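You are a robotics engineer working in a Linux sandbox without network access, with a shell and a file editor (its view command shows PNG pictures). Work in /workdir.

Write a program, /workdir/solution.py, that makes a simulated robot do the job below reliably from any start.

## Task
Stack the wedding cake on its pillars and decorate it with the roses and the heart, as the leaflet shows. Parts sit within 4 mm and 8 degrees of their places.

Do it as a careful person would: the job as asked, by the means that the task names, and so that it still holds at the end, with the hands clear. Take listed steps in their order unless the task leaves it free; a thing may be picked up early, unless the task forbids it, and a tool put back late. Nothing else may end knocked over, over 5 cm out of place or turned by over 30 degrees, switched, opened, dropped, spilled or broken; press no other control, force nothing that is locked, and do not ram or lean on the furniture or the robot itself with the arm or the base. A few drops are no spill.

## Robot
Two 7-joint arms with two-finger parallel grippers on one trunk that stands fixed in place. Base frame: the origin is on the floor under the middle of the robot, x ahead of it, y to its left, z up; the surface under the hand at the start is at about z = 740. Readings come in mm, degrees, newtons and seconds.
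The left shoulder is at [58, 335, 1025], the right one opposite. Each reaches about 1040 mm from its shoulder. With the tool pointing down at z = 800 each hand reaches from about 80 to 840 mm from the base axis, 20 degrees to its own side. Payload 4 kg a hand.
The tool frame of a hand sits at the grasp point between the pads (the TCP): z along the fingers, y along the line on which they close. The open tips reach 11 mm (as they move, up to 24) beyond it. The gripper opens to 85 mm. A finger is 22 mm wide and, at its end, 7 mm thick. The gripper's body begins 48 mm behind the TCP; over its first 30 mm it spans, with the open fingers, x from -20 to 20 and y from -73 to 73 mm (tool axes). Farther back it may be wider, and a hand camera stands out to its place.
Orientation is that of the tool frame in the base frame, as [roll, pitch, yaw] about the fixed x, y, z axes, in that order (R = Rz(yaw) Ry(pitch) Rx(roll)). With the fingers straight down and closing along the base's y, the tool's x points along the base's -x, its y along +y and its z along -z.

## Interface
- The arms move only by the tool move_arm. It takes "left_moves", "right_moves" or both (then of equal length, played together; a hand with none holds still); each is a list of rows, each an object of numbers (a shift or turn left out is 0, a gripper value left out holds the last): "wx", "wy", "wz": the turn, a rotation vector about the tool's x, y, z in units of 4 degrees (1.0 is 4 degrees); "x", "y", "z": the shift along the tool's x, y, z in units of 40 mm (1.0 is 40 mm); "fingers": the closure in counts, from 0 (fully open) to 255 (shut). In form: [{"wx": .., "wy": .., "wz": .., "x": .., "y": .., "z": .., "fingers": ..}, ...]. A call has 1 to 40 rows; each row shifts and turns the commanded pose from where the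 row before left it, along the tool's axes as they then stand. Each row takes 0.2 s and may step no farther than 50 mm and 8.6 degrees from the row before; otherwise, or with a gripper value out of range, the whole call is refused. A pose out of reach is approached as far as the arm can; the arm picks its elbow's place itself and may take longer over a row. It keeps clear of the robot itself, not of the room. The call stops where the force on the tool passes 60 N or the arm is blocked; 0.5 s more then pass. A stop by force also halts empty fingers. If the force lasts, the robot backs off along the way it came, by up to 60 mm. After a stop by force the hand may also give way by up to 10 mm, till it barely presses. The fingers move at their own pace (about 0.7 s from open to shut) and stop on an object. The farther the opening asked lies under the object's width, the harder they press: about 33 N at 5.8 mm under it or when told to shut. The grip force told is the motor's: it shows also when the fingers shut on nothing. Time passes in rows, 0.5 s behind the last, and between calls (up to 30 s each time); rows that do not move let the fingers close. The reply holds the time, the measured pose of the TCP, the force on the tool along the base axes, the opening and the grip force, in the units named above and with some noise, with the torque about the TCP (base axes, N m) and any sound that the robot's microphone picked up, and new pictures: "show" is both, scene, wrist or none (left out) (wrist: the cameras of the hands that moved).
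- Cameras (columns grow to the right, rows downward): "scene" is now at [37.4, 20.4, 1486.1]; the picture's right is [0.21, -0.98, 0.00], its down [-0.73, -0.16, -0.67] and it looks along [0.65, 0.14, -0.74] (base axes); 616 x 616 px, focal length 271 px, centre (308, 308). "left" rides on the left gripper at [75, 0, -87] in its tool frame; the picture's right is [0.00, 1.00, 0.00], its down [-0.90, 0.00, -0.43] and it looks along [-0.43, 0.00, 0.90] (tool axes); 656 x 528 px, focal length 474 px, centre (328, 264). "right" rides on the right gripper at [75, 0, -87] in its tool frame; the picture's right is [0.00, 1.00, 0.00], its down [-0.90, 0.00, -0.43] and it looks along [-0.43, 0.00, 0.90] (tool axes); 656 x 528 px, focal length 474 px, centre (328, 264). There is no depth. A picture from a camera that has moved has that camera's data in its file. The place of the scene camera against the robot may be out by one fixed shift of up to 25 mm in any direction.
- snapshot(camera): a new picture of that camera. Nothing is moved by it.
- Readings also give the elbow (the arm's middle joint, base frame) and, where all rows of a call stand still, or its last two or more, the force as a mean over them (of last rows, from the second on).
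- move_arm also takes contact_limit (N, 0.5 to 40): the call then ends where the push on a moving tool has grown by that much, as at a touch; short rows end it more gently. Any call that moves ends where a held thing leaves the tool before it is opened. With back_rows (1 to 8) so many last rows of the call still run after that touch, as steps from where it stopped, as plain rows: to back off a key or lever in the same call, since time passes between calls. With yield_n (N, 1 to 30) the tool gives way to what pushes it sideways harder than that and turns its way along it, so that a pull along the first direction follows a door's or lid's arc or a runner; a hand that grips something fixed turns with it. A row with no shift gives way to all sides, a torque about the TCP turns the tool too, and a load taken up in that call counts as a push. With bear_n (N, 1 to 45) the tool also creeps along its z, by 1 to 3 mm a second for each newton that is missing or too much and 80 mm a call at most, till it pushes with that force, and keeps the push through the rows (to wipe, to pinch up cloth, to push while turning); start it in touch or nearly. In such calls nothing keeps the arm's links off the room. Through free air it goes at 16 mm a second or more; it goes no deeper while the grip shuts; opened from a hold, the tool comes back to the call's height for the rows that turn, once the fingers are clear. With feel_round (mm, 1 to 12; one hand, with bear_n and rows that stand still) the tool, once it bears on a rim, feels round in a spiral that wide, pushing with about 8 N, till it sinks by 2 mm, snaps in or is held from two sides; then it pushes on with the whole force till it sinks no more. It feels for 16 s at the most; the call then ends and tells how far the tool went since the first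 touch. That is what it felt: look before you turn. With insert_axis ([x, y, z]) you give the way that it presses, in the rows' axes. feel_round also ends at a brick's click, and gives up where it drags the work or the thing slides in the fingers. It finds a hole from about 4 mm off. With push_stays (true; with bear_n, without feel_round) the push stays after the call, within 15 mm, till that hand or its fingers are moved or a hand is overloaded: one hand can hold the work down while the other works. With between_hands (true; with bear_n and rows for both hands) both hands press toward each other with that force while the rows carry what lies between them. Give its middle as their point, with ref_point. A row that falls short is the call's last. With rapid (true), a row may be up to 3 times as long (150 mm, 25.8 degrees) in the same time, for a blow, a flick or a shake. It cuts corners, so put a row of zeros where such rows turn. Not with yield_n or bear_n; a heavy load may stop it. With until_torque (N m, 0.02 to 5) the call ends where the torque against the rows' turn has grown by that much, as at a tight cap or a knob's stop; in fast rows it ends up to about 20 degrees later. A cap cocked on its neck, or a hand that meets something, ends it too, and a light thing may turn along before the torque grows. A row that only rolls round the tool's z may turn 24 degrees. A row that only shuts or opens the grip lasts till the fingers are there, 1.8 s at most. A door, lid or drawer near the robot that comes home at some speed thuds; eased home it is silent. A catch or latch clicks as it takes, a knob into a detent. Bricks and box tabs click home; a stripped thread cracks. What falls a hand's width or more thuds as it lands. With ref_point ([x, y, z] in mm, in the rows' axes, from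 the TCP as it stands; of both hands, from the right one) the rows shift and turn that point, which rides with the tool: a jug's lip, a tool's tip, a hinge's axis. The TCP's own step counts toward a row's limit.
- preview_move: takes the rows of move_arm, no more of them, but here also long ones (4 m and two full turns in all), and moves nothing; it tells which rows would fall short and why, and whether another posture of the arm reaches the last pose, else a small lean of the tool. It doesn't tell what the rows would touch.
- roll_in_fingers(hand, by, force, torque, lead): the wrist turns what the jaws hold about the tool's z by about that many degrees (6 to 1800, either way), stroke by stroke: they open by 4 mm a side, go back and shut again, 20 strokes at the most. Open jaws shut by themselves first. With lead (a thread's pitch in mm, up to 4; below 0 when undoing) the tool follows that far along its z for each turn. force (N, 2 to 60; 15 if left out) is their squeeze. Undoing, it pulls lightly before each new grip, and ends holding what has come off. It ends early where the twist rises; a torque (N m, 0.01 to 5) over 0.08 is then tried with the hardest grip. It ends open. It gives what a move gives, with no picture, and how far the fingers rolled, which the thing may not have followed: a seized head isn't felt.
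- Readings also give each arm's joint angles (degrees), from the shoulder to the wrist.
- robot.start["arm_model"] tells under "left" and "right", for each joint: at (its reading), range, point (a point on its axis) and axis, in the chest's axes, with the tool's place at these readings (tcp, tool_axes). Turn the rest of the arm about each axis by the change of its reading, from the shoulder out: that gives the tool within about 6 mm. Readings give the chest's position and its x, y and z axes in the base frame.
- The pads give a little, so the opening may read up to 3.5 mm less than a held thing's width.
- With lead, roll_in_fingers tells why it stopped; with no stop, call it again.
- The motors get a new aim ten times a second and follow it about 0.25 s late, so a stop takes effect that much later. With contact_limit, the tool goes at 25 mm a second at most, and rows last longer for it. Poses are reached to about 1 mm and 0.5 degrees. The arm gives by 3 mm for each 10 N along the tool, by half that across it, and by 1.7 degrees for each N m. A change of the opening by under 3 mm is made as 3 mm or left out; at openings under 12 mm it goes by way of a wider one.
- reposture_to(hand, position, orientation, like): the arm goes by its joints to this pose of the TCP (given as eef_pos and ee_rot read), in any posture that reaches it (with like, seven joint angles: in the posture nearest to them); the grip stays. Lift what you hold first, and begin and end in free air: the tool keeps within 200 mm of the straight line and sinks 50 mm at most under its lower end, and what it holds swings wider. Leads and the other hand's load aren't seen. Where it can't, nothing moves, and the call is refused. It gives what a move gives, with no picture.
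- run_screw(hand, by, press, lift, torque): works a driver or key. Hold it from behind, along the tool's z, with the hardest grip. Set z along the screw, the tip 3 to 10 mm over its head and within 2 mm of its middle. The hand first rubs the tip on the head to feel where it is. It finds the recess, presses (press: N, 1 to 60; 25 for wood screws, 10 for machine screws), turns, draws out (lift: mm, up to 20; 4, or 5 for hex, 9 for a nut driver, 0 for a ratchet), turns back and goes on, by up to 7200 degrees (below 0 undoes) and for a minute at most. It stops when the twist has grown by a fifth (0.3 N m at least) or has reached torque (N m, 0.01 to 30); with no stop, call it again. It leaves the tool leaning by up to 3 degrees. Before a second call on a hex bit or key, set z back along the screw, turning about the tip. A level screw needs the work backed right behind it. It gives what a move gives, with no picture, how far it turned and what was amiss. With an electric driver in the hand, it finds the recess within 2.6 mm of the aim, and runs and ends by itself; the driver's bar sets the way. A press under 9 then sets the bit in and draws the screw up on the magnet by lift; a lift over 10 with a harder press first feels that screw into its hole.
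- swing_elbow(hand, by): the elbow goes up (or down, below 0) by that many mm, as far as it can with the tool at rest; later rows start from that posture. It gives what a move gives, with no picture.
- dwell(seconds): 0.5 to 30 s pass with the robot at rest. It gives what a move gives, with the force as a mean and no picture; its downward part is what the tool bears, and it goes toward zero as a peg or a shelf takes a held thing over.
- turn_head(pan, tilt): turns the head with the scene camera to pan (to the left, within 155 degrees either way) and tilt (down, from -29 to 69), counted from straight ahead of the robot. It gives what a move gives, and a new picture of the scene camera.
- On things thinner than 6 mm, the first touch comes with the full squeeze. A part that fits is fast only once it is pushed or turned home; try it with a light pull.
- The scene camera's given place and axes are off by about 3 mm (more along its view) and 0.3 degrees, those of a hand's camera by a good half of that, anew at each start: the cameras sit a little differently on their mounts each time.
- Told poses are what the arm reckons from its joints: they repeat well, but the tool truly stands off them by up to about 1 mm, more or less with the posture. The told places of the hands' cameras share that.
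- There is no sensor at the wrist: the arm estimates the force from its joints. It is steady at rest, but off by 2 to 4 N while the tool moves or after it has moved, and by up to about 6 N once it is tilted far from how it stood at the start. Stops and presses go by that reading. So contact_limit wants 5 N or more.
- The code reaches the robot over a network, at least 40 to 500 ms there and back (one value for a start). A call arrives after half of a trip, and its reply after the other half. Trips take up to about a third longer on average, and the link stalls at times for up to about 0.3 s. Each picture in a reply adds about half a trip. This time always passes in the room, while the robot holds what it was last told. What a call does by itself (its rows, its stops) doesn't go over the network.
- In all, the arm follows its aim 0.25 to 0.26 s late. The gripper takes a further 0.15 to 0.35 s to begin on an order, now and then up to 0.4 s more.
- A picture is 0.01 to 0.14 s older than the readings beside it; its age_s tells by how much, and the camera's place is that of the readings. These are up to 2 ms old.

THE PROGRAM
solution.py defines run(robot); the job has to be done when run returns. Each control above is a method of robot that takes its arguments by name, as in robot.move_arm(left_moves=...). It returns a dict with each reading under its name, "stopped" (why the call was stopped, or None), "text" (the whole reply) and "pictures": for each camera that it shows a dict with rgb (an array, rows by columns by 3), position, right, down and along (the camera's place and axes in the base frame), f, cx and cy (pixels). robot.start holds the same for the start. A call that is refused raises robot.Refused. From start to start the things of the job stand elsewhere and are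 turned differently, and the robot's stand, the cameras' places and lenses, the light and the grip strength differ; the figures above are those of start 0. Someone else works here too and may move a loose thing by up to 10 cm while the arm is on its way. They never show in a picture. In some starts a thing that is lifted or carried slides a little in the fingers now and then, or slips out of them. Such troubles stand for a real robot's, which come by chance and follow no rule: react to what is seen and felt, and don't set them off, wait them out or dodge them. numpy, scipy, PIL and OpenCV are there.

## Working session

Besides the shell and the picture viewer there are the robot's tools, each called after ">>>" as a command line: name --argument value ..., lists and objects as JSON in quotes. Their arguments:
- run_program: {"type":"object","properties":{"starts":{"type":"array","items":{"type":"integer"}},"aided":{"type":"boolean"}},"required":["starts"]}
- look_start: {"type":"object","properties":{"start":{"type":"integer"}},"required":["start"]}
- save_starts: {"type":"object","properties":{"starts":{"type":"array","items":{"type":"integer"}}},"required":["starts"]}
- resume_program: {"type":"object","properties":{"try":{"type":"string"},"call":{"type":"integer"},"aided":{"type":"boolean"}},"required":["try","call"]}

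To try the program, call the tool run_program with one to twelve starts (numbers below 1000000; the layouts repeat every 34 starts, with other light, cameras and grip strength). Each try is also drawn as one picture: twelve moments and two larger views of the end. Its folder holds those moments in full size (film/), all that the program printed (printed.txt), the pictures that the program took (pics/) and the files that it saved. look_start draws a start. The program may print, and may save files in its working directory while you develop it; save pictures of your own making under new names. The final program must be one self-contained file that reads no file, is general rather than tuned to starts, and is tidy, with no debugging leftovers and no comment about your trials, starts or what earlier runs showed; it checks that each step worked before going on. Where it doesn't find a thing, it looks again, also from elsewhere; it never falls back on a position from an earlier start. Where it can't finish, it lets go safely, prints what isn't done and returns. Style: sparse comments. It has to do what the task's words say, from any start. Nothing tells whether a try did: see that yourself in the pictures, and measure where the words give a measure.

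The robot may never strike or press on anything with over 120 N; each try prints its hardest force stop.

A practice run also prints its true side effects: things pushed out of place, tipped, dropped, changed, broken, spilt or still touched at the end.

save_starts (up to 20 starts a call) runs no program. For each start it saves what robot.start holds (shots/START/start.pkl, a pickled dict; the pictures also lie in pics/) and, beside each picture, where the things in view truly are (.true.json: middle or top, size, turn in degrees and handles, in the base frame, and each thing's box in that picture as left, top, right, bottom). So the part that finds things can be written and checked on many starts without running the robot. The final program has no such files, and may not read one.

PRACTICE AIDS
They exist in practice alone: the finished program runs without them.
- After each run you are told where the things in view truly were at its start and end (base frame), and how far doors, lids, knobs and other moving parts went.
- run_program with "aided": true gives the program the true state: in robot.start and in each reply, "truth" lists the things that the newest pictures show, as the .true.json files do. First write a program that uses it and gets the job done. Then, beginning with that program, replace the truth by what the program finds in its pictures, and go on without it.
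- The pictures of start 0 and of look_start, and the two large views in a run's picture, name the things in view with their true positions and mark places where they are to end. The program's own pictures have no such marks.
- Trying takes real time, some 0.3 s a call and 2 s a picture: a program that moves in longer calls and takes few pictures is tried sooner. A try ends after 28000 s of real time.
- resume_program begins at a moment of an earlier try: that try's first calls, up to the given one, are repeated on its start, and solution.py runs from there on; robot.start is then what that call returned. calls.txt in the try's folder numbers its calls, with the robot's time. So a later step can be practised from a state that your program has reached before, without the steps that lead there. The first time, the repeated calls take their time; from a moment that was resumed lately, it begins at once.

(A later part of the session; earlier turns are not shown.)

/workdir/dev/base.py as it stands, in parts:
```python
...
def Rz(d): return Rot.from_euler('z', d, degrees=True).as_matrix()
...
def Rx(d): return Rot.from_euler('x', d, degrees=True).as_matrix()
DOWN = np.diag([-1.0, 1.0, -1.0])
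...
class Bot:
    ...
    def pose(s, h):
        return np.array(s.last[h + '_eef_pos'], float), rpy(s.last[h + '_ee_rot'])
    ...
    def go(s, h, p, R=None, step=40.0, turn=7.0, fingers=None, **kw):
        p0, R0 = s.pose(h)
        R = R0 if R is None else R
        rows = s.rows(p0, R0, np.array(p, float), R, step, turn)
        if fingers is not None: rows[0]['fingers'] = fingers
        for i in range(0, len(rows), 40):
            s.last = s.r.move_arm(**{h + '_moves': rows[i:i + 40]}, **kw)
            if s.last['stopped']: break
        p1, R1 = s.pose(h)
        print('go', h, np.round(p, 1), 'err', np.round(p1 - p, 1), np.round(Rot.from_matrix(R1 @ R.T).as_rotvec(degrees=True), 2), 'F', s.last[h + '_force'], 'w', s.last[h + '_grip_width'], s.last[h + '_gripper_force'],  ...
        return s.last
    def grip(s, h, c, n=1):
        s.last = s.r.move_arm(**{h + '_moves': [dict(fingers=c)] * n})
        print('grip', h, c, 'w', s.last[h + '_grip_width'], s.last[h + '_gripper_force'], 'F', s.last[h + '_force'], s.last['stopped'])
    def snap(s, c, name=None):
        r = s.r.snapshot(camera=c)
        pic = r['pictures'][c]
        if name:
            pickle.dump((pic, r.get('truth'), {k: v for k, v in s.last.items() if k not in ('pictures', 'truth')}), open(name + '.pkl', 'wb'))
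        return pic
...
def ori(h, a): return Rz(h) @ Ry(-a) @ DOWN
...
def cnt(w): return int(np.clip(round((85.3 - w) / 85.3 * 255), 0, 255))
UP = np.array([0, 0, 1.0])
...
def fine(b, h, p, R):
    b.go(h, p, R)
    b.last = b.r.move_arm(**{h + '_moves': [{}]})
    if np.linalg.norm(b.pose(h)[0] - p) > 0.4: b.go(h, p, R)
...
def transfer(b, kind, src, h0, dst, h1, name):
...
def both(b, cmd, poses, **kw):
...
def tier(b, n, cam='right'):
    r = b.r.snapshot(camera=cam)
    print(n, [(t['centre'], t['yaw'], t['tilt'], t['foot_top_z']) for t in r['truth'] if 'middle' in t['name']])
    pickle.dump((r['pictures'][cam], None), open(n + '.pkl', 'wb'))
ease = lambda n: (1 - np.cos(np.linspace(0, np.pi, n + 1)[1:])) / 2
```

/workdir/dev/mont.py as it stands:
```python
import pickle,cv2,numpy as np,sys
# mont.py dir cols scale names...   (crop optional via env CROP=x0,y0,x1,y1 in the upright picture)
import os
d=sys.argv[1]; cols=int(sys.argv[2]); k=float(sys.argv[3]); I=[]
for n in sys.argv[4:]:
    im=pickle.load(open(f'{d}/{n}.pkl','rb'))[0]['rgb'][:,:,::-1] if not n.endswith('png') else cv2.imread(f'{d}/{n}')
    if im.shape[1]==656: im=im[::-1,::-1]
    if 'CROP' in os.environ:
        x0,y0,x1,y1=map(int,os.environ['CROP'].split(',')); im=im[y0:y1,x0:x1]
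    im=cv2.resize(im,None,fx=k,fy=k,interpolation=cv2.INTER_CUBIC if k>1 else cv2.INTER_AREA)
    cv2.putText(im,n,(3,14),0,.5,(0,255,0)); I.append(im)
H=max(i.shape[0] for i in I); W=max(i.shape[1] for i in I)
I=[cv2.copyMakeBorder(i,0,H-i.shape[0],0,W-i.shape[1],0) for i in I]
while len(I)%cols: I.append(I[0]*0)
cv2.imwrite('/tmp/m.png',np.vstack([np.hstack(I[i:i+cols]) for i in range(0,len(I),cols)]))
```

View /tmp/m.png

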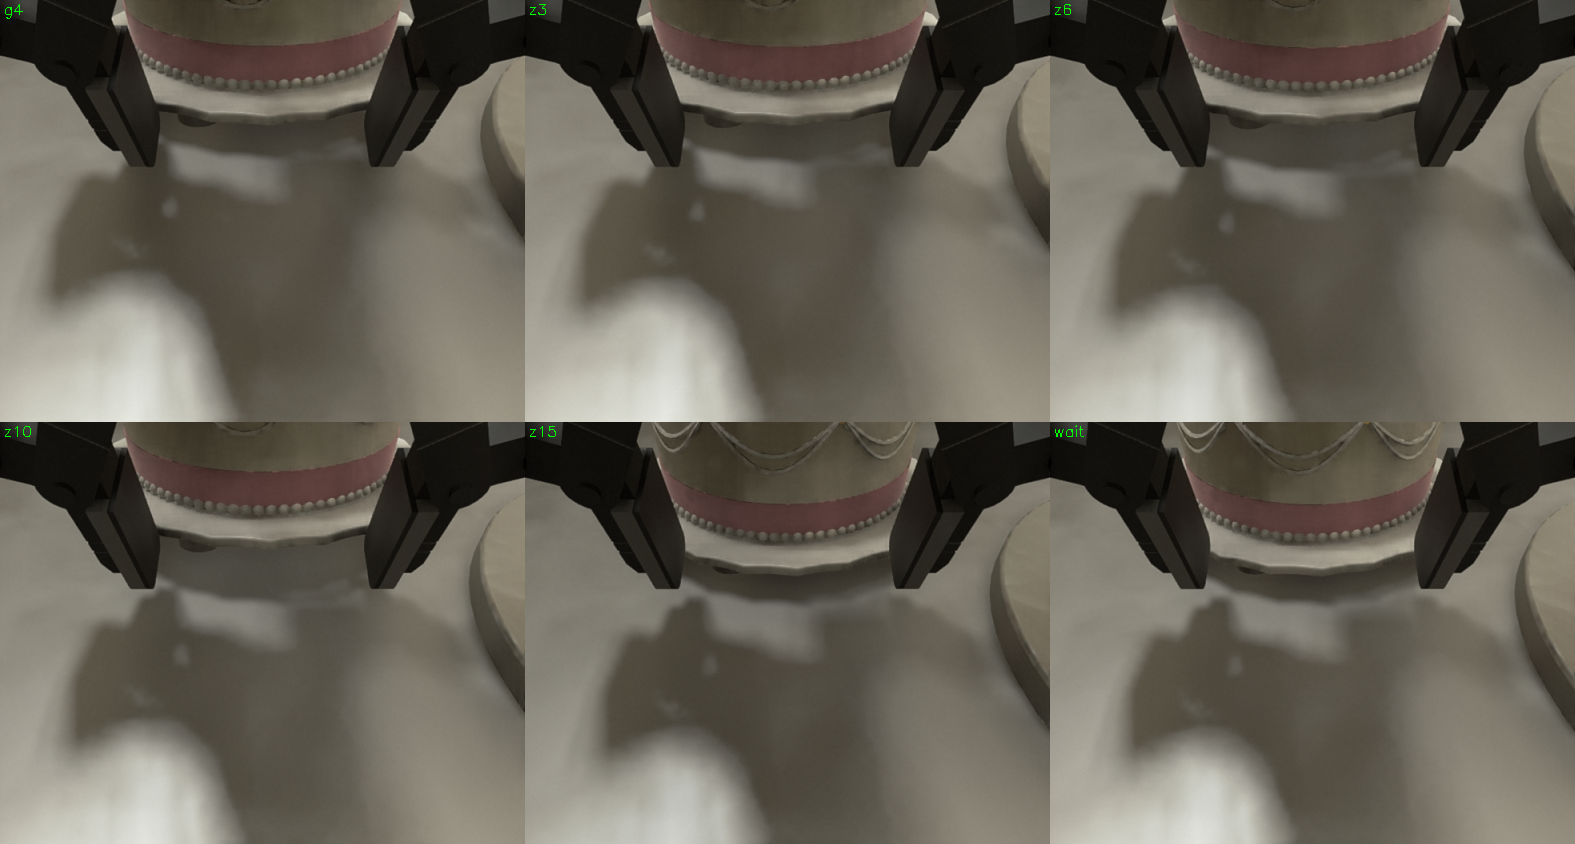

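```bash
cd /workdir; for r in 009 010 011; do echo == $r; ls runs/${r}_start0 | tr '\n' ' '; echo; sed -n '/^def run/,$p' runs/${r}_start0/solution.py; cut -c1-200 runs/${r}_start0/printed.txt; done
```

```text
== 009
a.pkl calls.txt film film.png g-2.pkl g-4.pkl g-6.pkl g0.pkl g2.pkl g4.pkl l0.pkl l1.pkl pics printed.txt solution.py z2.pkl z5.pkl z9.pkl 
def run(robot):
    b = Bot(robot)
    c0 = np.array([586.5, 410, 740]); beta = 55; ax = Rz(beta) @ [1, 0, 0]
    c1 = c0 - 60 * ax
    cmd = {h: b.pose(h) for h in ('left', 'right')}
    tier(b, 'a'); b.snap('left', 'l0')
    for g in (4, 2, 0, -2, -4, -6):
        both(b, cmd, [clamp(c1, beta, min(g, 0), g)] * 3)
        tier(b, 'g%d' % g)
    b.snap('left', 'l1')
    for z in (2, 5, 9):
        both(b, cmd, [clamp(c1 + z * UP, beta, g, g)] * 3)
        tier(b, 'z%d' % z)
a [([551.0, 361.0, 773.0], -93.0, 0, [740.0, 806.0])] [(55.6, 0.0, [-0.18, -0.15, 0.03], [180.0, 0.1, -125.0]), (56.5, 0.1, [0.08, -0.02, 0.09], [179.9, 15.2, -125.1])]
both [([-0.1, 0.0, -0.6], [0.0, 0.8, 0.1]), ([-0.4, 1.2, -0.1], [-0.1, -1.3, -0.8])] None 221.8
g4 [([551.0, 361.0, 773.0], -93.0, 0, [740.0, 806.0])] [(55.6, 0.0, [0.01, -0.01, -0.03], [180.0, 0.1, -125.0]), (56.5, 0.1, [0.13, -0.12, 0.1], [179.9, 15.1, -125.1])]
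both [([-0.1, 0.0, -0.6], [0.0, 0.8, 0.2]), ([-0.3, 1.4, -0.1], [0.4, -0.9, -0.3])] None 223.8
g2 [([551.0, 361.0, 773.0], -93.0, 0, [740.0, 806.0])] [(55.6, 0.0, [0.03, -0.02, -0.04], [180.0, 0.1, -125.0]), (56.5, 0.0, [0.09, -0.01, 0.16], [179.9, 15.1, -125.1])]
both [([-0.1, 0.1, -0.6], [0.1, 0.7, 0.0]), ([-0.9, 0.7, 0.3], [0.3, -1.2, -0.4])] None 225.6
g0 [([551.0, 361.0, 773.0], -93.0, 0, [740.0, 806.0])] [(55.6, 0.0, [0.05, -0.02, -0.03], [180.0, 0.1, -125.0]), (56.5, 0.5, [0.07, -0.04, 0.06], [179.9, 15.1, -125.1])]
both [([0.3, 1.1, -0.4], [0.6, 3.7, -1.2]), ([-1.0, 0.7, 0.2], [-0.8, -2.3, 0.4])] None 227.5
g-2 [([551.0, 361.0, 773.0], -93.0, 0, [740.0, 806.0])] [(55.6, 0.3, [-0.06, -0.2, -0.01], [180.0, -0.2, -124.9]), (56.5, 0.3, [0.09, -0.12, -0.02], [179.9, 14.7, -125.2])]
both [([0.4, 1.5, -0.3], [2.6, 3.4, -1.6]), ([-1.0, 0.3, 0.2], [-1.8, -3.5, 0.6])] None 229.4
g-4 [([551.0, 361.0, 773.0], -92.0, 0, [739.0, 807.0])] [(55.6, 0.4, [-0.06, 0.07, 0.05], [180.0, -0.2, -124.9]), (56.5, 0.7, [0.15, -0.11, 0.09], [179.9, 14.7, -125.0])]
both [([0.6, 2.0, -0.4], [2.2, 3.8, -1.7]), ([-0.5, 0.6, 0.1], [-2.1, -3.6, 0.6])] None 231.3
g-6 [([551.0, 361.0, 773.0], -92.0, 1, [739.0, 807.0])] [(55.6, 0.2, [-0.03, -0.03, -0.04], [180.0, -0.1, -124.8]), (56.5, 0.5, [0.18, -0.15, 0.12], [179.9, 14.7, -125.0])]
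both [([0.2, 1.4, -1.1], [1.1, 2.6, -3.0]), ([-1.0, 0.5, -1.4], [-1.4, -2.5, -1.6])] None 233.7
z2 [([551.0, 360.0, 773.0], -93.0, 1, [739.0, 807.0])] [(55.6, 0.1, [0.11, -0.06, -0.07], [-180.0, -0.3, -124.8]), (56.5, 0.2, [0.0, 0.0, 0.1], [179.9, 14.6, -125.1])]
both [([0.3, 1.1, -0.6], [0.8, 3.6, -3.0]), ([-1.2, 0.7, -1.9], [-1.6, -3.2, -2.5])] None 235.6
z5 [([552.0, 361.0, 774.0], -93.0, 0, [740.0, 807.0])] [(55.6, 0.2, [0.01, -0.22, 0.0], [-179.9, -0.2, -124.9]), (56.5, 0.5, [0.04, -0.03, 0.06], [179.9, 14.6, -125.1])]
both [([0.2, 1.5, -0.6], [0.9, 2.8, -2.6]), ([-1.3, 0.2, -1.4], [-2.4, -2.7, -2.3])] None 237.4
z9 [([551.0, 361.0, 774.0], -93.0, 1, [739.0, 809.0])] [(55.6, 0.3, [0.21, -0.3, -0.09], [-179.9, -0.2, -124.9]), (56.5, 0.5, [-0.14, 0.12, 0.1], [179.9, 14.6, -125.1])]
== 010
a.pkl b.pkl c.pkl calls.txt d.pkl e.pkl film film.png l1.pkl pics printed.txt solution.py 
def run(robot):
    b = Bot(robot)
    c0 = np.array([586.5, 410, 740]); beta = 55; ax = Rz(beta) @ [1, 0, 0]
    c1 = c0 - 60 * ax
    cmd = {h: b.pose(h) for h in ('left', 'right')}
    both(b, cmd, [clamp(c1, beta, 0, 0)] * 3)
    tier(b, 'a')
    p, R = b.pose('right')
    ref = (R.T @ (c1 + 12 * UP - p)).tolist()
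    b.last = robot.move_arm(left_moves=[{}] * 10, right_moves=[{}] * 10, between_hands=True, bear_n=12, ref_point=ref)
    print(b.last['text'][-400:], b.last['stopped'])
    tier(b, 'b'); b.snap('left', 'l1')
    b.last = robot.dwell(seconds=1)
    tier(b, 'c')
    rows = {}
    for h in ('left', 'right'):
        d = b.pose(h)[1].T @ UP * 2 / 40
        rows[h + '_moves'] = [dict(x=d[0], y=d[1], z=d[2])] * 8
    b.last = robot.move_arm(**rows, between_hands=True, bear_n=12, ref_point=ref)
    print(b.last['text'][-400:], b.last['stopped'])
    tier(b, 'd')
    b.last = robot.dwell(seconds=3)
    tier(b, 'e')
both [([-0.0, 0.1, -0.6], [-0.9, 2.3, -0.2]), ([-0.5, 1.0, 0.7], [-1.1, -3.0, 0.3])] None 220.8
a [([551.0, 361.0, 773.0], -93.0, 0, [740.0, 806.0])] [([596.0, 423.7, 762.4], [-0.9, 2.3, -0.2]), ([505.5, 296.0, 764.7], [-1.1, -3.0, 0.3])] 156.5
t_grip_width: 56.5
right_gripper_force: 0.7
right_joint angles: [43.3, 78.6, -52.1, 34.0, 55.5, 66.2, 164.3]
right_elbow: [365.0, -53.1, 1113.0]
left joints allow a turn about the tool's z of: [80.0, -350.0]
right joints allow a turn about the tool's z of: [360.0, -10.0]
chest position: [-0.0, 0.0, 1024.9]
chest axes: [[1.0, 0.0, 0.0], [0.0, 1.0, 0.0], [0.0, 0.0, 1.0]]
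head pan, tilt: [12.3, 48.0] None
b [([551.0, 362.0, 773.0], -93.0, 1, [738.0, 808.0])] [([592.1, 419.1, 764.4], [3.8, 6.6, -0.1]), ([510.1, 303.2, 763.0], [-4.7, -6.9, 2.3])] 142.0
c [([551.0, 361.0, 773.0], -93.0, 1, [738.0, 808.0])] [([590.9, 417.0, 764.1], [1.0, 4.5, 0.7]), ([510.4, 304.4, 762.8], [-2.2, -4.1, -0.2])] 138.4
_width: 56.5
right_gripper_force: 1.4
right_joint angles: [44.6, 78.8, -52.3, 30.1, 54.7, 68.8, 166.6]
right_elbow: [359.1, -47.0, 1111.0]
left joints allow a turn about the tool's z of: [80.0, -350.0]
right joints allow a turn about the tool's z of: [350.0, -10.0]
chest position: [0.1, 0.0, 1024.9]
chest axes: [[1.0, 0.0, -0.0001], [0.0, 1.0, 0.0], [0.0001, 0.0, 1.0]]
head pan, tilt: [12.3, 48.0] None
d [([550.0, 361.0, 786.0], -93.0, 3, [747.0, 824.0])] [([588.7, 414.6, 779.3], [4.9, 8.4, -1.3]), ([512.8, 306.4, 774.2], [-4.7, -7.9, -3.8])] 132.3
e [([551.0, 361.0, 786.0], -93.0, 3, [747.0, 824.0])] [([588.7, 414.2, 779.3], [4.5, 6.7, -1.2]), ([513.0, 307.0, 774.6], [-4.6, -7.0, -4.0])] 131.3
== 011
calls.txt film film.png pics post.pkl post2.pkl post3.pkl pre.pkl printed.txt solution.py w40.pkl w73.pkl w76.pkl w79.pkl w82.pkl 
def run(robot):
    b = Bot(robot)
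    c = np.array([745.4, 425.2, 740])
    R = ori(-5, 0)
    b.go('left', c + 130 * UP, R)
    fine(b, 'left', c + 80 * UP, R); b.snap('left', 'pre')
    b.go('left', c + 17 * UP, R, contact_limit=6)
    for w in (82, 79, 76, 73):
        b.grip('left', cnt(w)); b.last = robot.dwell(seconds=1); print(w, b.last['left_grip_width'], b.last['left_gripper_force'])
        b.snap('left', 'w%d' % w)
    b.go('left', c + 37 * UP, R, step=4); b.last = robot.dwell(seconds=1)
    print(b.last['left_force'], [t for t in robot.snapshot(camera='left')['truth'] if 'small' in t['name']])
    b.last = robot.dwell(seconds=10)
    print(b.last['left_grip_width'], b.last['left_gripper_force'], b.last['left_force'], [t for t in robot.snapshot(camera='left')['truth'] if 'small' in t['name']])
    b.go('left', c + 17 * UP, R, step=4)
    b.grip('left', 0)
    b.go('left', c + 80 * UP, R); b.snap('left', 'post')
    b.go('left', c + 48 * UP, R, contact_limit=6)
    for w in (58, 55, 52, 49, 46, 43, 40):
        b.grip('left', cnt(w)); b.last = robot.dwell(seconds=1); print(w, b.last['left_grip_width'], b.last['left_gripper_force'])
    b.snap('left', 'w40')
    b.grip('left', 0)
    b.go('left', c + 80 * UP, R); b.snap('left', 'post2')
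    b.go('left', [600, 300, 950], R, fingers=255)
    t = np.array([640, 182, 822 + 24.2])
    b.go('left', t + 30 * UP, R); b.go('left', t + 2 * UP, R)
    for k in range(12):
        b.last = robot.move_arm(left_moves=[dict(z=1 / 40), {}, {}, {}])
        print(k, round(b.pose('left')[0][2] - t[2], 1), b.last['left_force'])
    b.go('left', t + 100 * UP, R, fingers=0); b.snap('left', 'post3')
go left [745.4 425.2 870. ] err [-0.2  0.8  1. ] [ 0. -0. -0.] F [-1.7, 1.5, 0.4] w 85.3 0.0 None
go left [745.4 425.2 820. ] err [-0.3 -0.1 -0.1] [ 0.1  -0.01 -0.1 ] F [-1.0, -0.1, 1.9] w 85.3 0.1 None
go left [745.4 425.2 757. ] err [ 0.5 -0.2 -0.3] [ 0.1  -0.01 -0.1 ] F [0.8, -0.5, 1.1] w 85.3 0.0 None
grip left 10 w 82.3 0.0 F [1.5, 0.3, 0.9] None
82 82.3 0.0
grip left 19 w 77.9 1.0 F [1.4, 0.1, 1.8] None
79 77.9 0.9
grip left 28 w 75.6 1.7 F [1.6, 0.4, 2.1] None
76 75.6 1.4
grip left 37 w 72.5 2.7 F [1.1, 0.4, 2.0] None
73 72.5 2.3
go left [745.4 425.2 777. ] err [ 0.2  0.  -0.5] [ 0.1  -0.01 -0.1 ] F [0.1, 0.5, 0.0] w 72.5 1.7 None
[0.2, 0.5, 0.1] [{'name': 'small cake tier', 'centre': [745.0, 424.0, 788.0], 'size': [81.0, 81.0, 59.0], 'yaw': -96.0, 'tilt': 0, 'foot_top_z': [758.0, 817.0]}]
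72.5 1.7 [0.2, 0.5, 0.0] [{'name': 'small cake tier', 'centre': [745.0, 424.0, 788.0], 'size': [81.0, 81.0, 59.0], 'yaw': -96.0, 'tilt': 0, 'foot_top_z': [758.0, 817.0]}]
go left [745.4 425.2 757. ] err [ 0.3 -0.3  0.6] [ 0.1  -0.01 -0.1 ] F [-0.6, 0.0, 1.3] w 72.5 1.7 None
grip left 0 w 85.3 0.0 F [-0.1, 0.1, 0.8] None
go left [745.4 425.2 820. ] err [-0.6  0.1 -0.6] [ 0.1  -0.01 -0.1 ] F [-0.2, 0.5, -0.7] w 85.3 0.1 None
go left [745.4 425.2 788. ] err [0.  0.2 0.2] [-0.41 -0.06 -0.1 ] F [0.3, -0.9, -0.1] w 85.3 0.0 None
grip left 82 w 58.4 0.0 F [0.3, -1.0, -0.1] None
58 58.4 0.0
grip left 91 w 55.2 0.1 F [0.2, -0.9, -0.1] None
55 55.2 0.1
grip left 100 w 51.2 1.5 F [0.2, -1.0, 0.8] None
52 51.2 1.2
grip left 109 w 48.7 2.1 F [0.2, -0.9, 0.9] None
49 48.7 2.5
grip left 117 w 47.2 1.2 F [0.5, 1.2, -1.3] stopped in row 1 (left hand): the held thing left the tool; the commanded pose is now the measured one
46 47.2 0.7
grip left 126 w 38.9 17.5 F [-0.4, -0.4, 2.4] None
43 43.3 2.2
grip left 135 w 40.7 5.1 F [0.9, -1.0, 1.5] None
40 40.7 5.5
grip left 0 w 85.3 0.0 F [-1.1, 1.2, -0.1] None
go left [745.4 425.2 820. ] err [0.4 0.8 0. ] [-0.22 -0.18 -0.  ] F [0.2, 1.0, 0.1] w 85.3 0.1 None
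go left [600 300 950] err [-0.1 -0.4  1.4] [ 0.19 -0.12  0.2 ] F [0.2, 0.6, 0.5] w 0.0 24.6 None
go left [640.  182.  876.2] err [-0.7  0.1 -0.1] [-0.08  0.21  0.1 ] F [-0.9, 1.9, 0.5] w 0.0 24.1 None
go left [640.  182.  848.2] err [ 0.6 -1.1 -0.8] [-0.09  0.11 -0.5 ] F [-1.3, -0.1, -0.7] w 0.0 24.9 None
0 1.3 [-1.3, -0.1, -0.7]
1 0.7 [-0.5, -0.9, -0.2]
2 -0.6 [-2.0, -0.5, 2.2]
3 -1.8 [-2.1, 0.2, 4.1]
4 -3.2 [0.0, 0.0, 0.4]
5 -4.6 [-0.2, -0.1, 2.6]
6 -6.0 [0.5, 0.8, 1.2]
7 -6.8 [0.4, 0.4, 3.2]
8 -5.8 [-1.5, 0.2, 3.1]
9 -7.8 [-0.2, 0.0, 3.9]
10 -9.5 [-1.2, 1.4, 4.4]
11 -9.7 [-1.6, -0.2, 5.6]
go left [640.  182.  946.2] err [-0.4 -0.6 -1. ] [-0.22 -0.18  0.1 ] F [0.6, -0.2, -0.2] w 85.3 0.1 None
```

```bash
cd /workdir; cat >> dev/base.py <<'EOF'

def shovel(c, beta, gap, alpha=35, low=1.0):
    out = {}
    ze = low + 7.5 * np.cos(np.radians(alpha))
    re = 71.3 - (11 - ze) / np.tan(np.radians(alpha)) + gap
    for h, s in (('left', 1), ('right', -1)):
        R = Rz(beta - 90) @ Rx(-s * (90 - alpha)) @ DOWN
        E = np.array(c, float) + Rz(beta) @ [s * re, 0, ze]
        out[h] = (E - R @ [0, s * 42.6, 11], R)
    return out
EOF
cat dev/base.py > solution.py; cat >> solution.py <<'EOF'

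def run(robot):
    b = Bot(robot)
    c1 = np.array([516, 324.5, 740.]); beta = 83; ax = Rz(beta) @ [1, 0, 0]
    S = shovel(c1, beta, 0)
    p, R = S['left']
    b.go('left', p + 60 * ax + 120 * UP, R, fingers=0)
    b.go('left', p + 30 * ax + 15 * UP, R); b.snap('left', 'l_pre')
    p, R = S['right']
    b.go('right', [400, -100, 1000], ori(0, 0), fingers=0)
    b.go('right', p - 60 * ax + 120 * UP, R)
    b.go('right', p - 30 * ax + 15 * UP, R); b.snap('right', 'r_pre')
    for h in ('left', 'right'):
        print(h, b.last[h + '_joint angles'])
        b.go(h, *shovel(c1, beta, 12)[h], step=8, contact_limit=8)
    cmd = {h: b.pose(h) for h in ('left', 'right')}
    for g in (4, 0, -1):
        both(b, cmd, [shovel(c1, beta, g)] * 3)
    tier(b, 'g1'); b.snap('left', 'l_g1')
    for z in (3, 8, 15):
        both(b, cmd, [shovel(c1 + z * UP, beta, g)] * 3)
        tier(b, 'z%d' % z)
    robot.dwell(seconds=10); tier(b, 'wait'); b.snap('left', 'l_wait')
EOF
```

```text
(no output)
```

>>> resume_program --try "runs/012_start0" --call 146 --aided true

```text
start 0: the program ran to its end; ended at 252 s after 23 calls; force stops 0; side effects: wed middle is still touched; picture: runs/013_start0/film.png
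truly, at the start (base frame, mm): bottom cake tier middle [667.0, 182.0, 781.0], turned -91.0 degrees; middle cake tier middle [586.0, 409.0, 773.0], turned -91.0 degrees; small cake tier middle [745.0, 425.0, 769.0], turned -95.0 degrees; long pillar middle [724.0, -12.0, 802.0], turned -93.0 degrees; short pillar middle [672.0, -10.0, 796.0], turned -93.0 degrees; sugar rose middle [568.0, -5.0, 781.0], turned -93.0 degrees; long pillar middle [722.0, -62.0, 802.0], turned -93.0 degrees; short pillar middle [670.0, -60.0, 796.0], turned -93.0 degrees; sugar rose middle [566.0, -55.0, 781.0], turned -93.0 degrees; long pillar middle [719.0, -112.0, 802.0], turned -93.0 degrees; short pillar middle [667.0, -110.0, 796.0], turned -93.0 degrees; sugar rose middle [563.0, -105.0, 781.0], turned -93.0 degrees; long pillar middle [717.0, -162.0, 802.0], turned -93.0 degrees; short pillar middle [665.0, -160.0, 796.0], turned -93.0 degrees; sugar rose middle [561.0, -155.0, 781.0], turned -93.0 degrees; large sugar rose middle [619.0, -33.0, 783.0], turned -93.0 degrees
truly, at the end (base frame, mm): bottom cake tier middle [667.0, 182.0, 781.0], turned -92.0 degrees; middle cake tier middle [516.0, 325.0, 787.0], turned -89.0 degrees; small cake tier middle [745.0, 425.0, 769.0], turned -95.0 degrees; long pillar middle [702.0, 144.0, 843.0], turned -58.0 degrees; short pillar middle [672.0, -10.0, 796.0], turned -93.0 degrees; sugar rose middle [568.0, -5.0, 781.0], turned -93.0 degrees; long pillar middle [705.0, 216.0, 843.0], turned -58.0 degrees; sugar rose middle [566.0, -55.0, 781.0], turned -93.0 degrees; long pillar middle [630.0, 146.0, 843.0], turned -58.0 degrees; sugar rose middle [563.0, -105.0, 781.0], turned -93.0 degrees; long pillar middle [632.0, 219.0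, 843.0], turned -58.0 degrees; sugar rose middle [738.0, 180.0, 821.0], turned -91.0 degrees; large sugar rose middle [668.0, 182.0, 823.0], turned -92.0 degrees; heart topper middle [614.0, -133.0, 796.0], turned -93.0 degrees; gingerbread fence middle [585.0, 659.0, 774.0], turned -90.0 degrees; lower tree half middle [630.0, 653.0, 781.0], turned -90.0 degrees
go left [529.5 434.  908.3] err [-1.1 -0.9 -0.3] [-0.11 -0.09  0.1 ] F [1.0, -0.7, 0.5] w 85.3 0.1 None
go left [525.8 404.3 803.3] err [ 0.2  0.5 -0. ] [-0.11 -0.09  0.2 ] F [0.2, 1.4, 0.6] w 85.3 0.0 None
go right [ 400 -100 1000] err [ 0.3  0.5 -0.1] [-0.1 -0.   0. ] F [1.5, -0.1, -0.5] w 85.3 0.1 None
go right [502.5 215.  908.3] err [ 0.4 -0.3  0.8] [-0.1   0.01  0.1 ] F [-0.6, -0.4, 2.5] w 85.3 0.1 None
go right [506.2 244.7 803.3] err [-0.   0.9  0.1] [-0.01 -0.1   0.1 ] F [-0.1, -0.1, 2.0] w 85.3 0.1 None
left [-61.5, 101.3, -99.0, 71.1, 48.6, 91.6, 175.5]
go left [523.6 386.4 788.3] err [ 0.2 -0.6  0.1] [-0.1   0.01 -0.4 ] F [-0.5, 0.1, 0.3] w 85.3 0.0 None
right [11.1, 71.4, -50.1, 88.0, 39.4, -1.7, 115.1]
go right [508.4 262.6 788.3] err [ 0.3  0.3 -0.3] [ 0.31  0.06 -0.3 ] F [0.3, -0.2, 1.7] w 85.3 0.0 None
both [([-0.2, -0.1, -0.5], [0.0, -0.3, -0.9]), ([0.2, -0.2, 0.4], [-0.6, -1.1, 1.8])] None 230.9
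both [([-0.1, 0.7, -0.7], [0.0, 0.2, 0.0]), ([-0.2, 0.2, 0.3], [0.1, -1.3, 2.3])] None 232.4
both [([-0.4, -0.1, -0.7], [0.3, -0.1, -0.4]), ([-0.6, 0.1, 0.5], [0.1, -1.2, 2.3])] None 233.8
g1 [([516.0, 325.0, 773.0], -89.0, 0, [740.0, 806.0])]
both [([-0.3, -0.0, -1.1], [0.4, -0.1, -2.4]), ([-0.6, -0.4, -0.5], [-0.3, -1.7, -0.1])] None 236.2
z3 [([516.0, 325.0, 774.0], -89.0, 0, [741.0, 808.0])]
both [([-0.1, 0.3, -0.7], [0.1, 0.2, -2.9]), ([-0.4, -0.3, -0.3], [0.0, -1.8, 0.0])] None 238.1
z8 [([516.0, 325.0, 780.0], -89.0, 0, [746.0, 813.0])]
both [([-0.0, 0.3, -0.9], [-1.0, 0.5, -2.1]), ([-0.5, -0.5, -0.7], [-0.5, -1.6, -0.2])] None 239.9
z15 [([516.0, 325.0, 786.0], -89.0, 0, [753.0, 820.0])]
wait [([516.0, 325.0, 787.0], -89.0, 0, [753.0, 820.0])]
```

```bash
cd /workdir; python3 dev/mont.py runs/013_start0 3 0.8 l_pre l_g1 l_wait r_pre g1 wait
```

```text
(no output)
```

View /tmp/m.png

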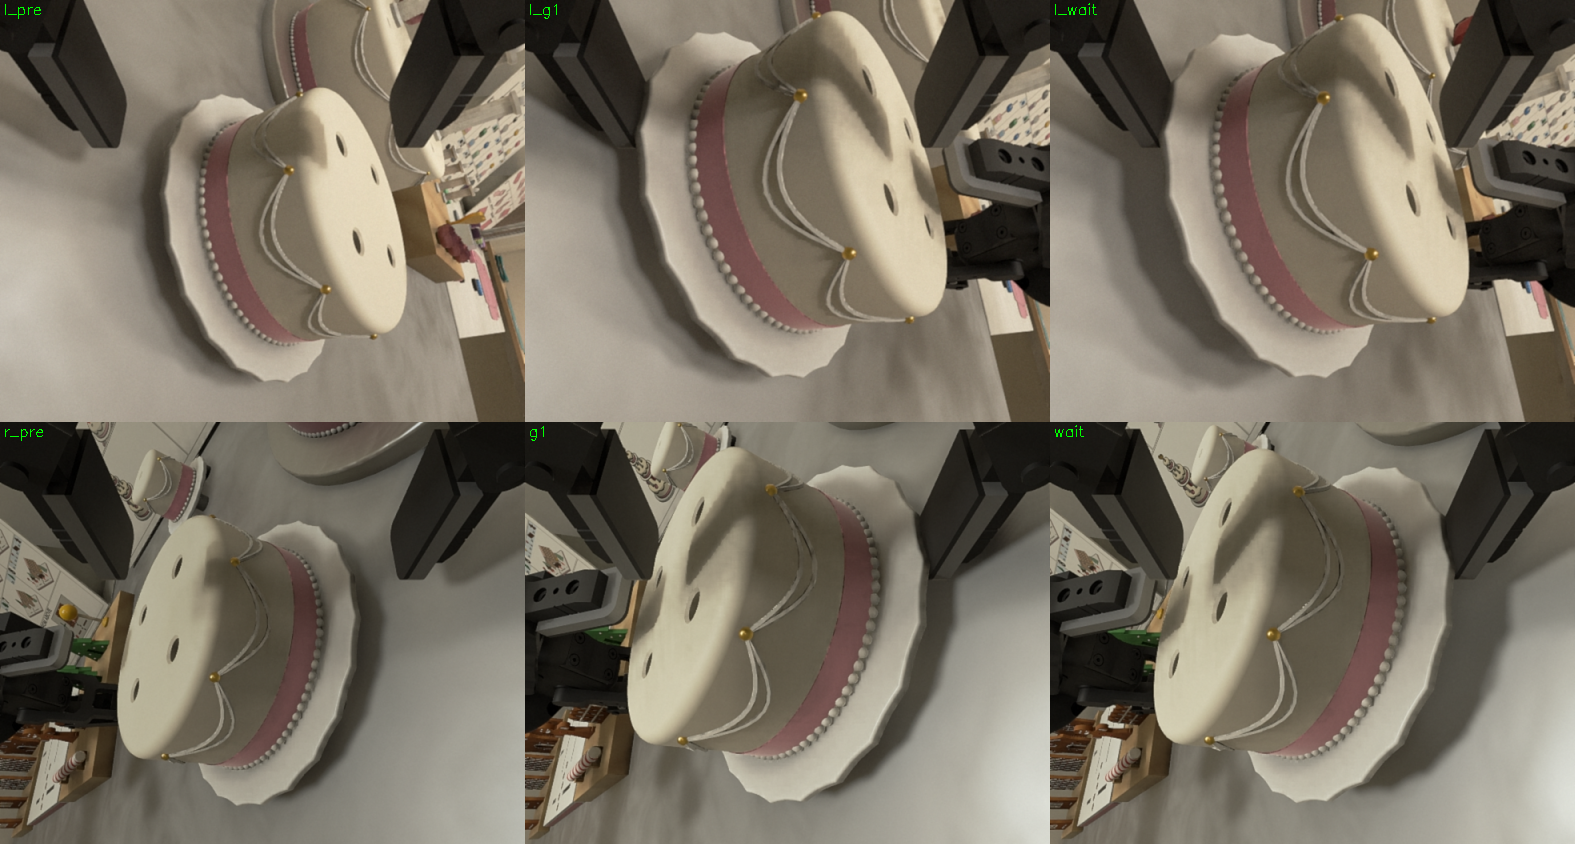

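View /workdir/runs/013_start0/film.png

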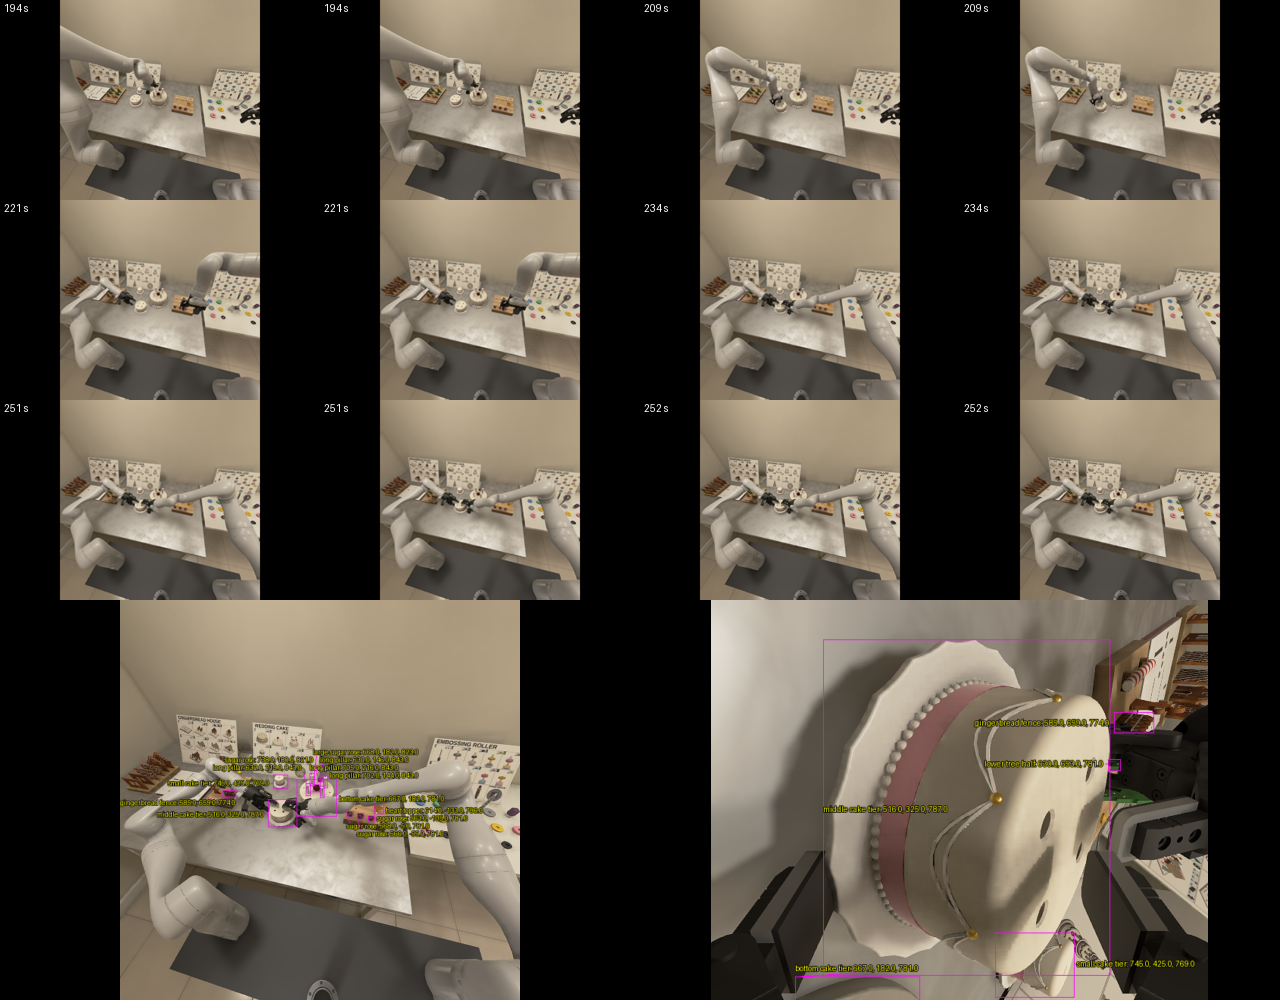

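```bash
cd /workdir; tail -3 runs/013_start0/calls.txt; python3 - <<'EOF'
import pickle
s=pickle.load(open('shots/0/start.pkl','rb'))
print(s.keys())
import pprint
pprint.pprint(s['arm_model'],width=200)
print(s['text'])
EOF
cat dev/base.py > solution.py; cat >> solution.py <<'EOF'

def run(robot):
    b = Bot(robot)
    c1 = np.array([516, 324.5, 740.]); beta = 83
    c2 = np.array([667.3, 181.6, 887.]); beta2 = 80.3
    cmd = shovel(c1 + 15 * UP, beta, -1)
    def J(): print([b.last[h + '_joint angles'] for h in ('left', 'right')])
    both(b, cmd, [shovel(c1 + (15 + 150 * e) * UP, beta, -1) for e in ease(20)]); tier(b, 'up'); J()
    a = c1 + 165 * UP; z = c2 + 18 * UP
    both(b, cmd, [shovel(a + (z - a) * e, beta + (beta2 - beta) * e, -1) for e in ease(30)]); tier(b, 'over'); J()
    b.snap('left', 'l_over')
    for dz in (12, 8, 4, 1, -3):
        both(b, cmd, [shovel(c2 + dz * UP, beta2, -1)] * 3); tier(b, 'd%d' % dz)
    b.snap('left', 'l_down')
    both(b, cmd, [shovel(c2 - 3 * UP, beta2, g) for g in (2, 6, 12, 20)])
    ax = Rz(beta2) @ [1, 0, 0]
    both(b, cmd, [shovel(c2 + z * UP, beta2, g) for g, z in ((35, 5), (55, 20), (80, 40), (100, 60))])
    tier(b, 'out')
EOF
```

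```text
167 251.3 s dwell
168 251.6 s snapshot
169 252.1 s snapshot
dict_keys(['stopped', 'text', 't', 'left_eef_pos', 'left_ee_rot', 'left_force', 'left_moment', 'left_grip_width', 'left_gripper_force', 'left_joint angles', 'left_elbow', 'right_eef_pos', 'right_ee_rot', 'right_force', 'right_moment', 'right_grip_width', 'right_gripper_force', 'right_joint angles', 'right_elbow', 'chest position', 'chest axes', 'head pan, tilt', 'pictures', 'arm_model'])
{'left': {'at': [-27.61, 19.28, -65.89, 87.09, 17.59, 84.95, 141.26],
          'axis': [[0.0, 0.0, -1.0], [-0.4634, 0.8862, 0.0], [0.2925, 0.153, 0.9439], [0.5742, 0.7612, -0.3013], [0.7785, -0.6216, -0.0868], [0.624, 0.7814, -0.0003], [0.0008, -0.0009, -1.0]],
          'point': [[60.0, 330.0, -128.4], [57.5, 334.8, 0.0], [116.1, 372.6, 198.6], [174.0, 399.9, 399.1], [332.6, 265.5, 382.9], [414.9, 199.5, 373.7], [415.0, 199.2, 206.3]],
          'range': [[-175.0, 175.0], [-126.0, 126.0], [-175.0, 175.0], [2.0, 145.0], [-175.0, 175.0], [-117.0, 117.0], [-175.0, 175.0]],
          'slides': [False, False, False, False, False, False, False],
          'tcp': [415.1, 199.1, 64.2],
          'tool_axes': [[-1.0, -0.0024, -0.0007], [-0.0024, 1.0, -0.0009], [0.0008, -0.0009, -1.0]]},
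 'right': {'at': [-18.85, 18.34, -57.04, 83.18, 15.33, 86.65, 142.28],
           'axis': [[0.0, 0.0, 1.0], [0.3231, 0.9464, 0.0], [-0.2977, 0.1017, -0.9492], [-0.5779, 0.7723, 0.264], [-0.7899, -0.6106, 0.0572], [-0.6116, 0.7912, 0.0], [-0.001, -0.0008, 1.0]],
           'point': [[60.0, -330.0, -128.4], [58.3, -335.1, 0.0], [118.8, -362.5, 199.7], [177.8, -379.0, 401.1], [338.7, -246.8, 390.8], [422.3, -182.0, 384.8], [422.4, -181.7, 217.3]],
           'range': [[-175.0, 175.0], [-126.0, 126.0], [-175.0, 175.0], [2.0, 145.0], [-175.0, 175.0], [-117.0, 117.0], [-175.0, 175.0]],
           'slides': [False, False, False, False, False, False, False],
           'tcp': [422.5, -181.6, 75.3],
           'tool_axes': [[-1.0, 0.0002, -0.001], [0.0002, 1.0, 0.0008], [0.001, 0.0008, -1.0]]}}
t: 0.0
left_eef_pos: [415.1, 199.1, 1089.0]
left_ee_rot: [-179.9, 0.0, -179.9]
left_force: [0.0, 0.0, 0.0]
left_moment: [0.0, 0.0, 0.0]
left_grip_width: 85.3
left_gripper_force: 0.0
left_joint angles: [-27.6, 19.3, -65.9, 87.1, 17.6, 85.0, 141.3]
left_elbow: [174.0, 400.0, 1423.9]
right_eef_pos: [422.4, -181.7, 1100.1]
right_ee_rot: [-180.0, 0.1, -180.0]
right_force: [0.0, 0.0, 0.0]
right_moment: [0.0, 0.0, 0.0]
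right_grip_width: 85.3
right_gripper_force: 0.0
right_joint angles: [-18.9, 18.3, -57.0, 83.2, 15.3, 86.6, 142.3]
right_elbow: [178.1, -379.0, 1426.1]
chest position: [-0.0, 0.0, 1024.9]
chest axes: [[1.0, 0.0, 0.0], [0.0, 1.0, 0.0], [0.0, 0.0, 1.0]]
head pan, tilt: [12.3, 48.0]
```

>>> resume_program --try "runs/013_start0" --call 169 --aided true

```text
start 0: the program ran to its end; ended at 281 s after 19 calls; force stops 0; side effects: none; picture: runs/014_start0/film.png
truly, at the start (base frame, mm): bottom cake tier middle [667.0, 182.0, 781.0], turned -91.0 degrees; middle cake tier middle [586.0, 409.0, 773.0], turned -91.0 degrees; small cake tier middle [745.0, 425.0, 769.0], turned -95.0 degrees; long pillar middle [724.0, -12.0, 802.0], turned -93.0 degrees; short pillar middle [672.0, -10.0, 796.0], turned -93.0 degrees; sugar rose middle [568.0, -5.0, 781.0], turned -93.0 degrees; long pillar middle [722.0, -62.0, 802.0], turned -93.0 degrees; short pillar middle [670.0, -60.0, 796.0], turned -93.0 degrees; sugar rose middle [566.0, -55.0, 781.0], turned -93.0 degrees; long pillar middle [719.0, -112.0, 802.0], turned -93.0 degrees; short pillar middle [667.0, -110.0, 796.0], turned -93.0 degrees; sugar rose middle [563.0, -105.0, 781.0], turned -93.0 degrees; long pillar middle [717.0, -162.0, 802.0], turned -93.0 degrees; short pillar middle [665.0, -160.0, 796.0], turned -93.0 degrees; sugar rose middle [561.0, -155.0, 781.0], turned -93.0 degrees; large sugar rose middle [619.0, -33.0, 783.0], turned -93.0 degrees
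truly, at the end (base frame, mm): bottom cake tier middle [667.0, 182.0, 781.0], turned -92.0 degrees; middle cake tier middle [667.0, 182.0, 920.0], turned -92.0 degrees; small cake tier middle [745.0, 425.0, 769.0], turned -95.0 degrees; long pillar middle [702.0, 144.0, 842.0], turned -58.0 degrees; short pillar middle [672.0, -10.0, 796.0], turned -93.0 degrees; sugar rose middle [568.0, -5.0, 781.0], turned -93.0 degrees; long pillar middle [705.0, 216.0, 842.0], turned -58.0 degrees; short pillar middle [670.0, -60.0, 796.0], turned -93.0 degrees; sugar rose middle [566.0, -55.0, 781.0], turned -93.0 degrees; long pillar middle [630.0, 146.0, 842.0], turned -58.0 degrees; short pillar middle [667.0, -110.0, 796.0], turned -93.0 degrees; sugar rose middle [563.0, -105.0, 781.0], turned -93.0 degrees; long pillar middle [632.0, 219.0, 842.0], turned -58.0 degrees; short pillar middle [665.0, -160.0, 796.0], turned -93.0 degrees; sugar rose middle [738.0, 180.0, 821.0], turned -91.0 degrees; large sugar rose middle [668.0, 182.0, 823.0], turned -92.0 degrees
both [([0.9, 0.2, -0.7], [-1.0, 3.0, -1.7]), ([-0.4, -0.4, -0.1], [-1.0, -3.1, -0.1])] None 257.1
up [([516.0, 325.0, 937.0], -89.0, 0, [903.0, 970.0])]
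[[-59.6, 89.0, -106.2, 74.3, 39.2, 93.1, 162.8], [11.9, 59.9, -58.8, 80.7, 32.9, 15.1, 112.6]]
both [([1.1, 0.3, -1.1], [0.3, 1.8, -1.9]), ([0.6, -0.3, -0.8], [-0.5, -1.1, -0.4])] None 264.5
over [([668.0, 182.0, 936.0], -92.0, 0, [903.0, 970.0])]
[[-29.2, 85.8, -102.6, 42.0, 41.8, 94.3, 168.5], [-6.3, 71.5, -73.9, 68.2, 32.9, 34.8, 132.2]]
both [([1.1, 0.3, -1.7], [0.0, 4.3, -1.7]), ([0.7, -0.0, -0.0], [-0.3, -2.7, 0.5])] None 266.8
d12 [([668.0, 182.0, 930.0], -92.0, 0, [897.0, 964.0])]
both [([0.6, 0.8, -1.0], [0.6, 2.3, -0.7]), ([0.9, 0.1, 0.1], [-0.3, -3.0, 0.9])] None 268.7
d8 [([668.0, 182.0, 926.0], -92.0, 0, [893.0, 960.0])]
both [([0.8, 0.6, -1.2], [0.8, 2.7, -1.1]), ([0.5, -0.1, -0.0], [-0.8, -3.1, 0.7])] None 270.7
d4 [([668.0, 182.0, 923.0], -92.0, 0, [889.0, 956.0])]
both [([0.3, 0.6, -1.0], [0.8, 3.2, -1.5]), ([0.2, -0.2, 0.5], [-0.4, -2.1, 2.2])] None 272.6
d1 [([667.0, 182.0, 920.0], -92.0, 0, [887.0, 953.0])]
both [([0.2, 0.1, -1.2], [-0.2, 0.9, 0.6]), ([0.1, 0.2, -0.1], [-0.1, 0.1, 2.9])] None 274.8
d-3 [([667.0, 182.0, 920.0], -92.0, 0, [887.0, 953.0])]
both [([0.5, 0.2, -0.9], [-1.6, -1.1, 0.7]), ([0.3, 0.1, 0.5], [0.6, 0.3, 2.1])] None 277.3
both [([-2.8, -12.3, -13.0], [0.6, -1.1, 0.0]), ([0.0, -0.1, 0.3], [-0.1, 0.1, 1.7])] None 280.2
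out [([667.0, 182.0, 920.0], -92.0, 0, [887.0, 953.0])]
```

```bash
cd /workdir; tail -1 runs/014_start0/calls.txt; sed -i "s/^    print('go', h/    if s.last['stopped'] or np.linalg.norm(p1 - p) > 2: print('go', h/; s/^    print('grip'/    print('grip'/" dev/base.py; python3 - <<'EOF'
import re
s=open('/workdir/dev/base.py').read()
s=s.replace("        print('go', h","        if s.last['stopped'] or np.linalg.norm(p1 - p) > 2: print('go', h")
open('/workdir/dev/base.py','w').write(s)
EOF
cat dev/base.py > solution.py; cat >> solution.py <<'EOF'

def run(robot):
    b = Bot(robot)
    b.go('right', [500, -150, 1050]); b.go('right', [350, -400, 1050], ori(0, 0))
    b.go('left', [550, 330, 1080]); b.go('left', [520, 200, 1080], ori(-20, 35))
    c = np.array([667.3, 181.8, 953.]); rk = np.array([642.5, -83.5, 782.])
    for i, (v, u) in enumerate(zip((75, 25, -25, -75), ((21, 21), (21, -21), (-21, 21), (-21, -21)))):
        b.go('left', [520, 50, 1060], ori(-30, 35))
        transfer(b, 'short', rk + Rz(-2.6) @ [26, v, 0], -30, c + Rz(-2) @ [*u, 0], 0, 's%d' % i)
    s = np.array([745.4, 425.2, 740]); R = ori(-5, 0)
    b.go('left', [600, 330, 1080], ori(-5, 15), fingers=0)
    b.go('left', s + 130 * UP, R)
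    fine(b, 'left', s + 80 * UP, R)
    b.go('left', s + 16 * UP, R, contact_limit=6)
    for w in (82, 79, 75.5):
        b.grip('left', cnt(w))
    b.go('left', s + 37 * UP, R, step=4); b.snap('left', 't_up')
    def st(n):
        r = robot.snapshot(camera='left'); pickle.dump((r['pictures']['left'], None), open(n + '.pkl', 'wb'))
        print(n, [(t['centre'], t['yaw'], t['tilt'], t['foot_top_z']) for t in r['truth'] if 'small' in t['name']], b.last['left_grip_width'], b.last['left_gripper_force'], b.last['left_force'], b.last['left_joint angles'])
    st('t_up')
    b.go('left', [700, 380, 1045], R, step=15); st('t_high')
    d = np.array([667.3, 181.8, 998]); R = ori(-2, 0)
    b.go('left', d + 35 * UP, R, step=15); st('t_over')
    fine(b, 'left', d + 28 * UP, R); st('t_hover')
    b.go('left', d + 16.5 * UP, R, step=3); st('t_down')
    b.grip('left', 0); st('t_open')
    b.go('left', d + [-10, 0, 85], ori(-2, 12), step=10); st('t_out')
    b.go('left', [520, 150, 1120], ori(-10, 35))
    b.go('left', [500, -50, 1100], ori(-10, 35))
    transfer(b, 'heart', rk + Rz(-2.6) @ [-26, -50, 0], -2.6, d + 59 * UP, -2, 'h')
    b.go('left', [450, 300, 1150])
EOF
```

```text
188 280.5 s snapshot
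```

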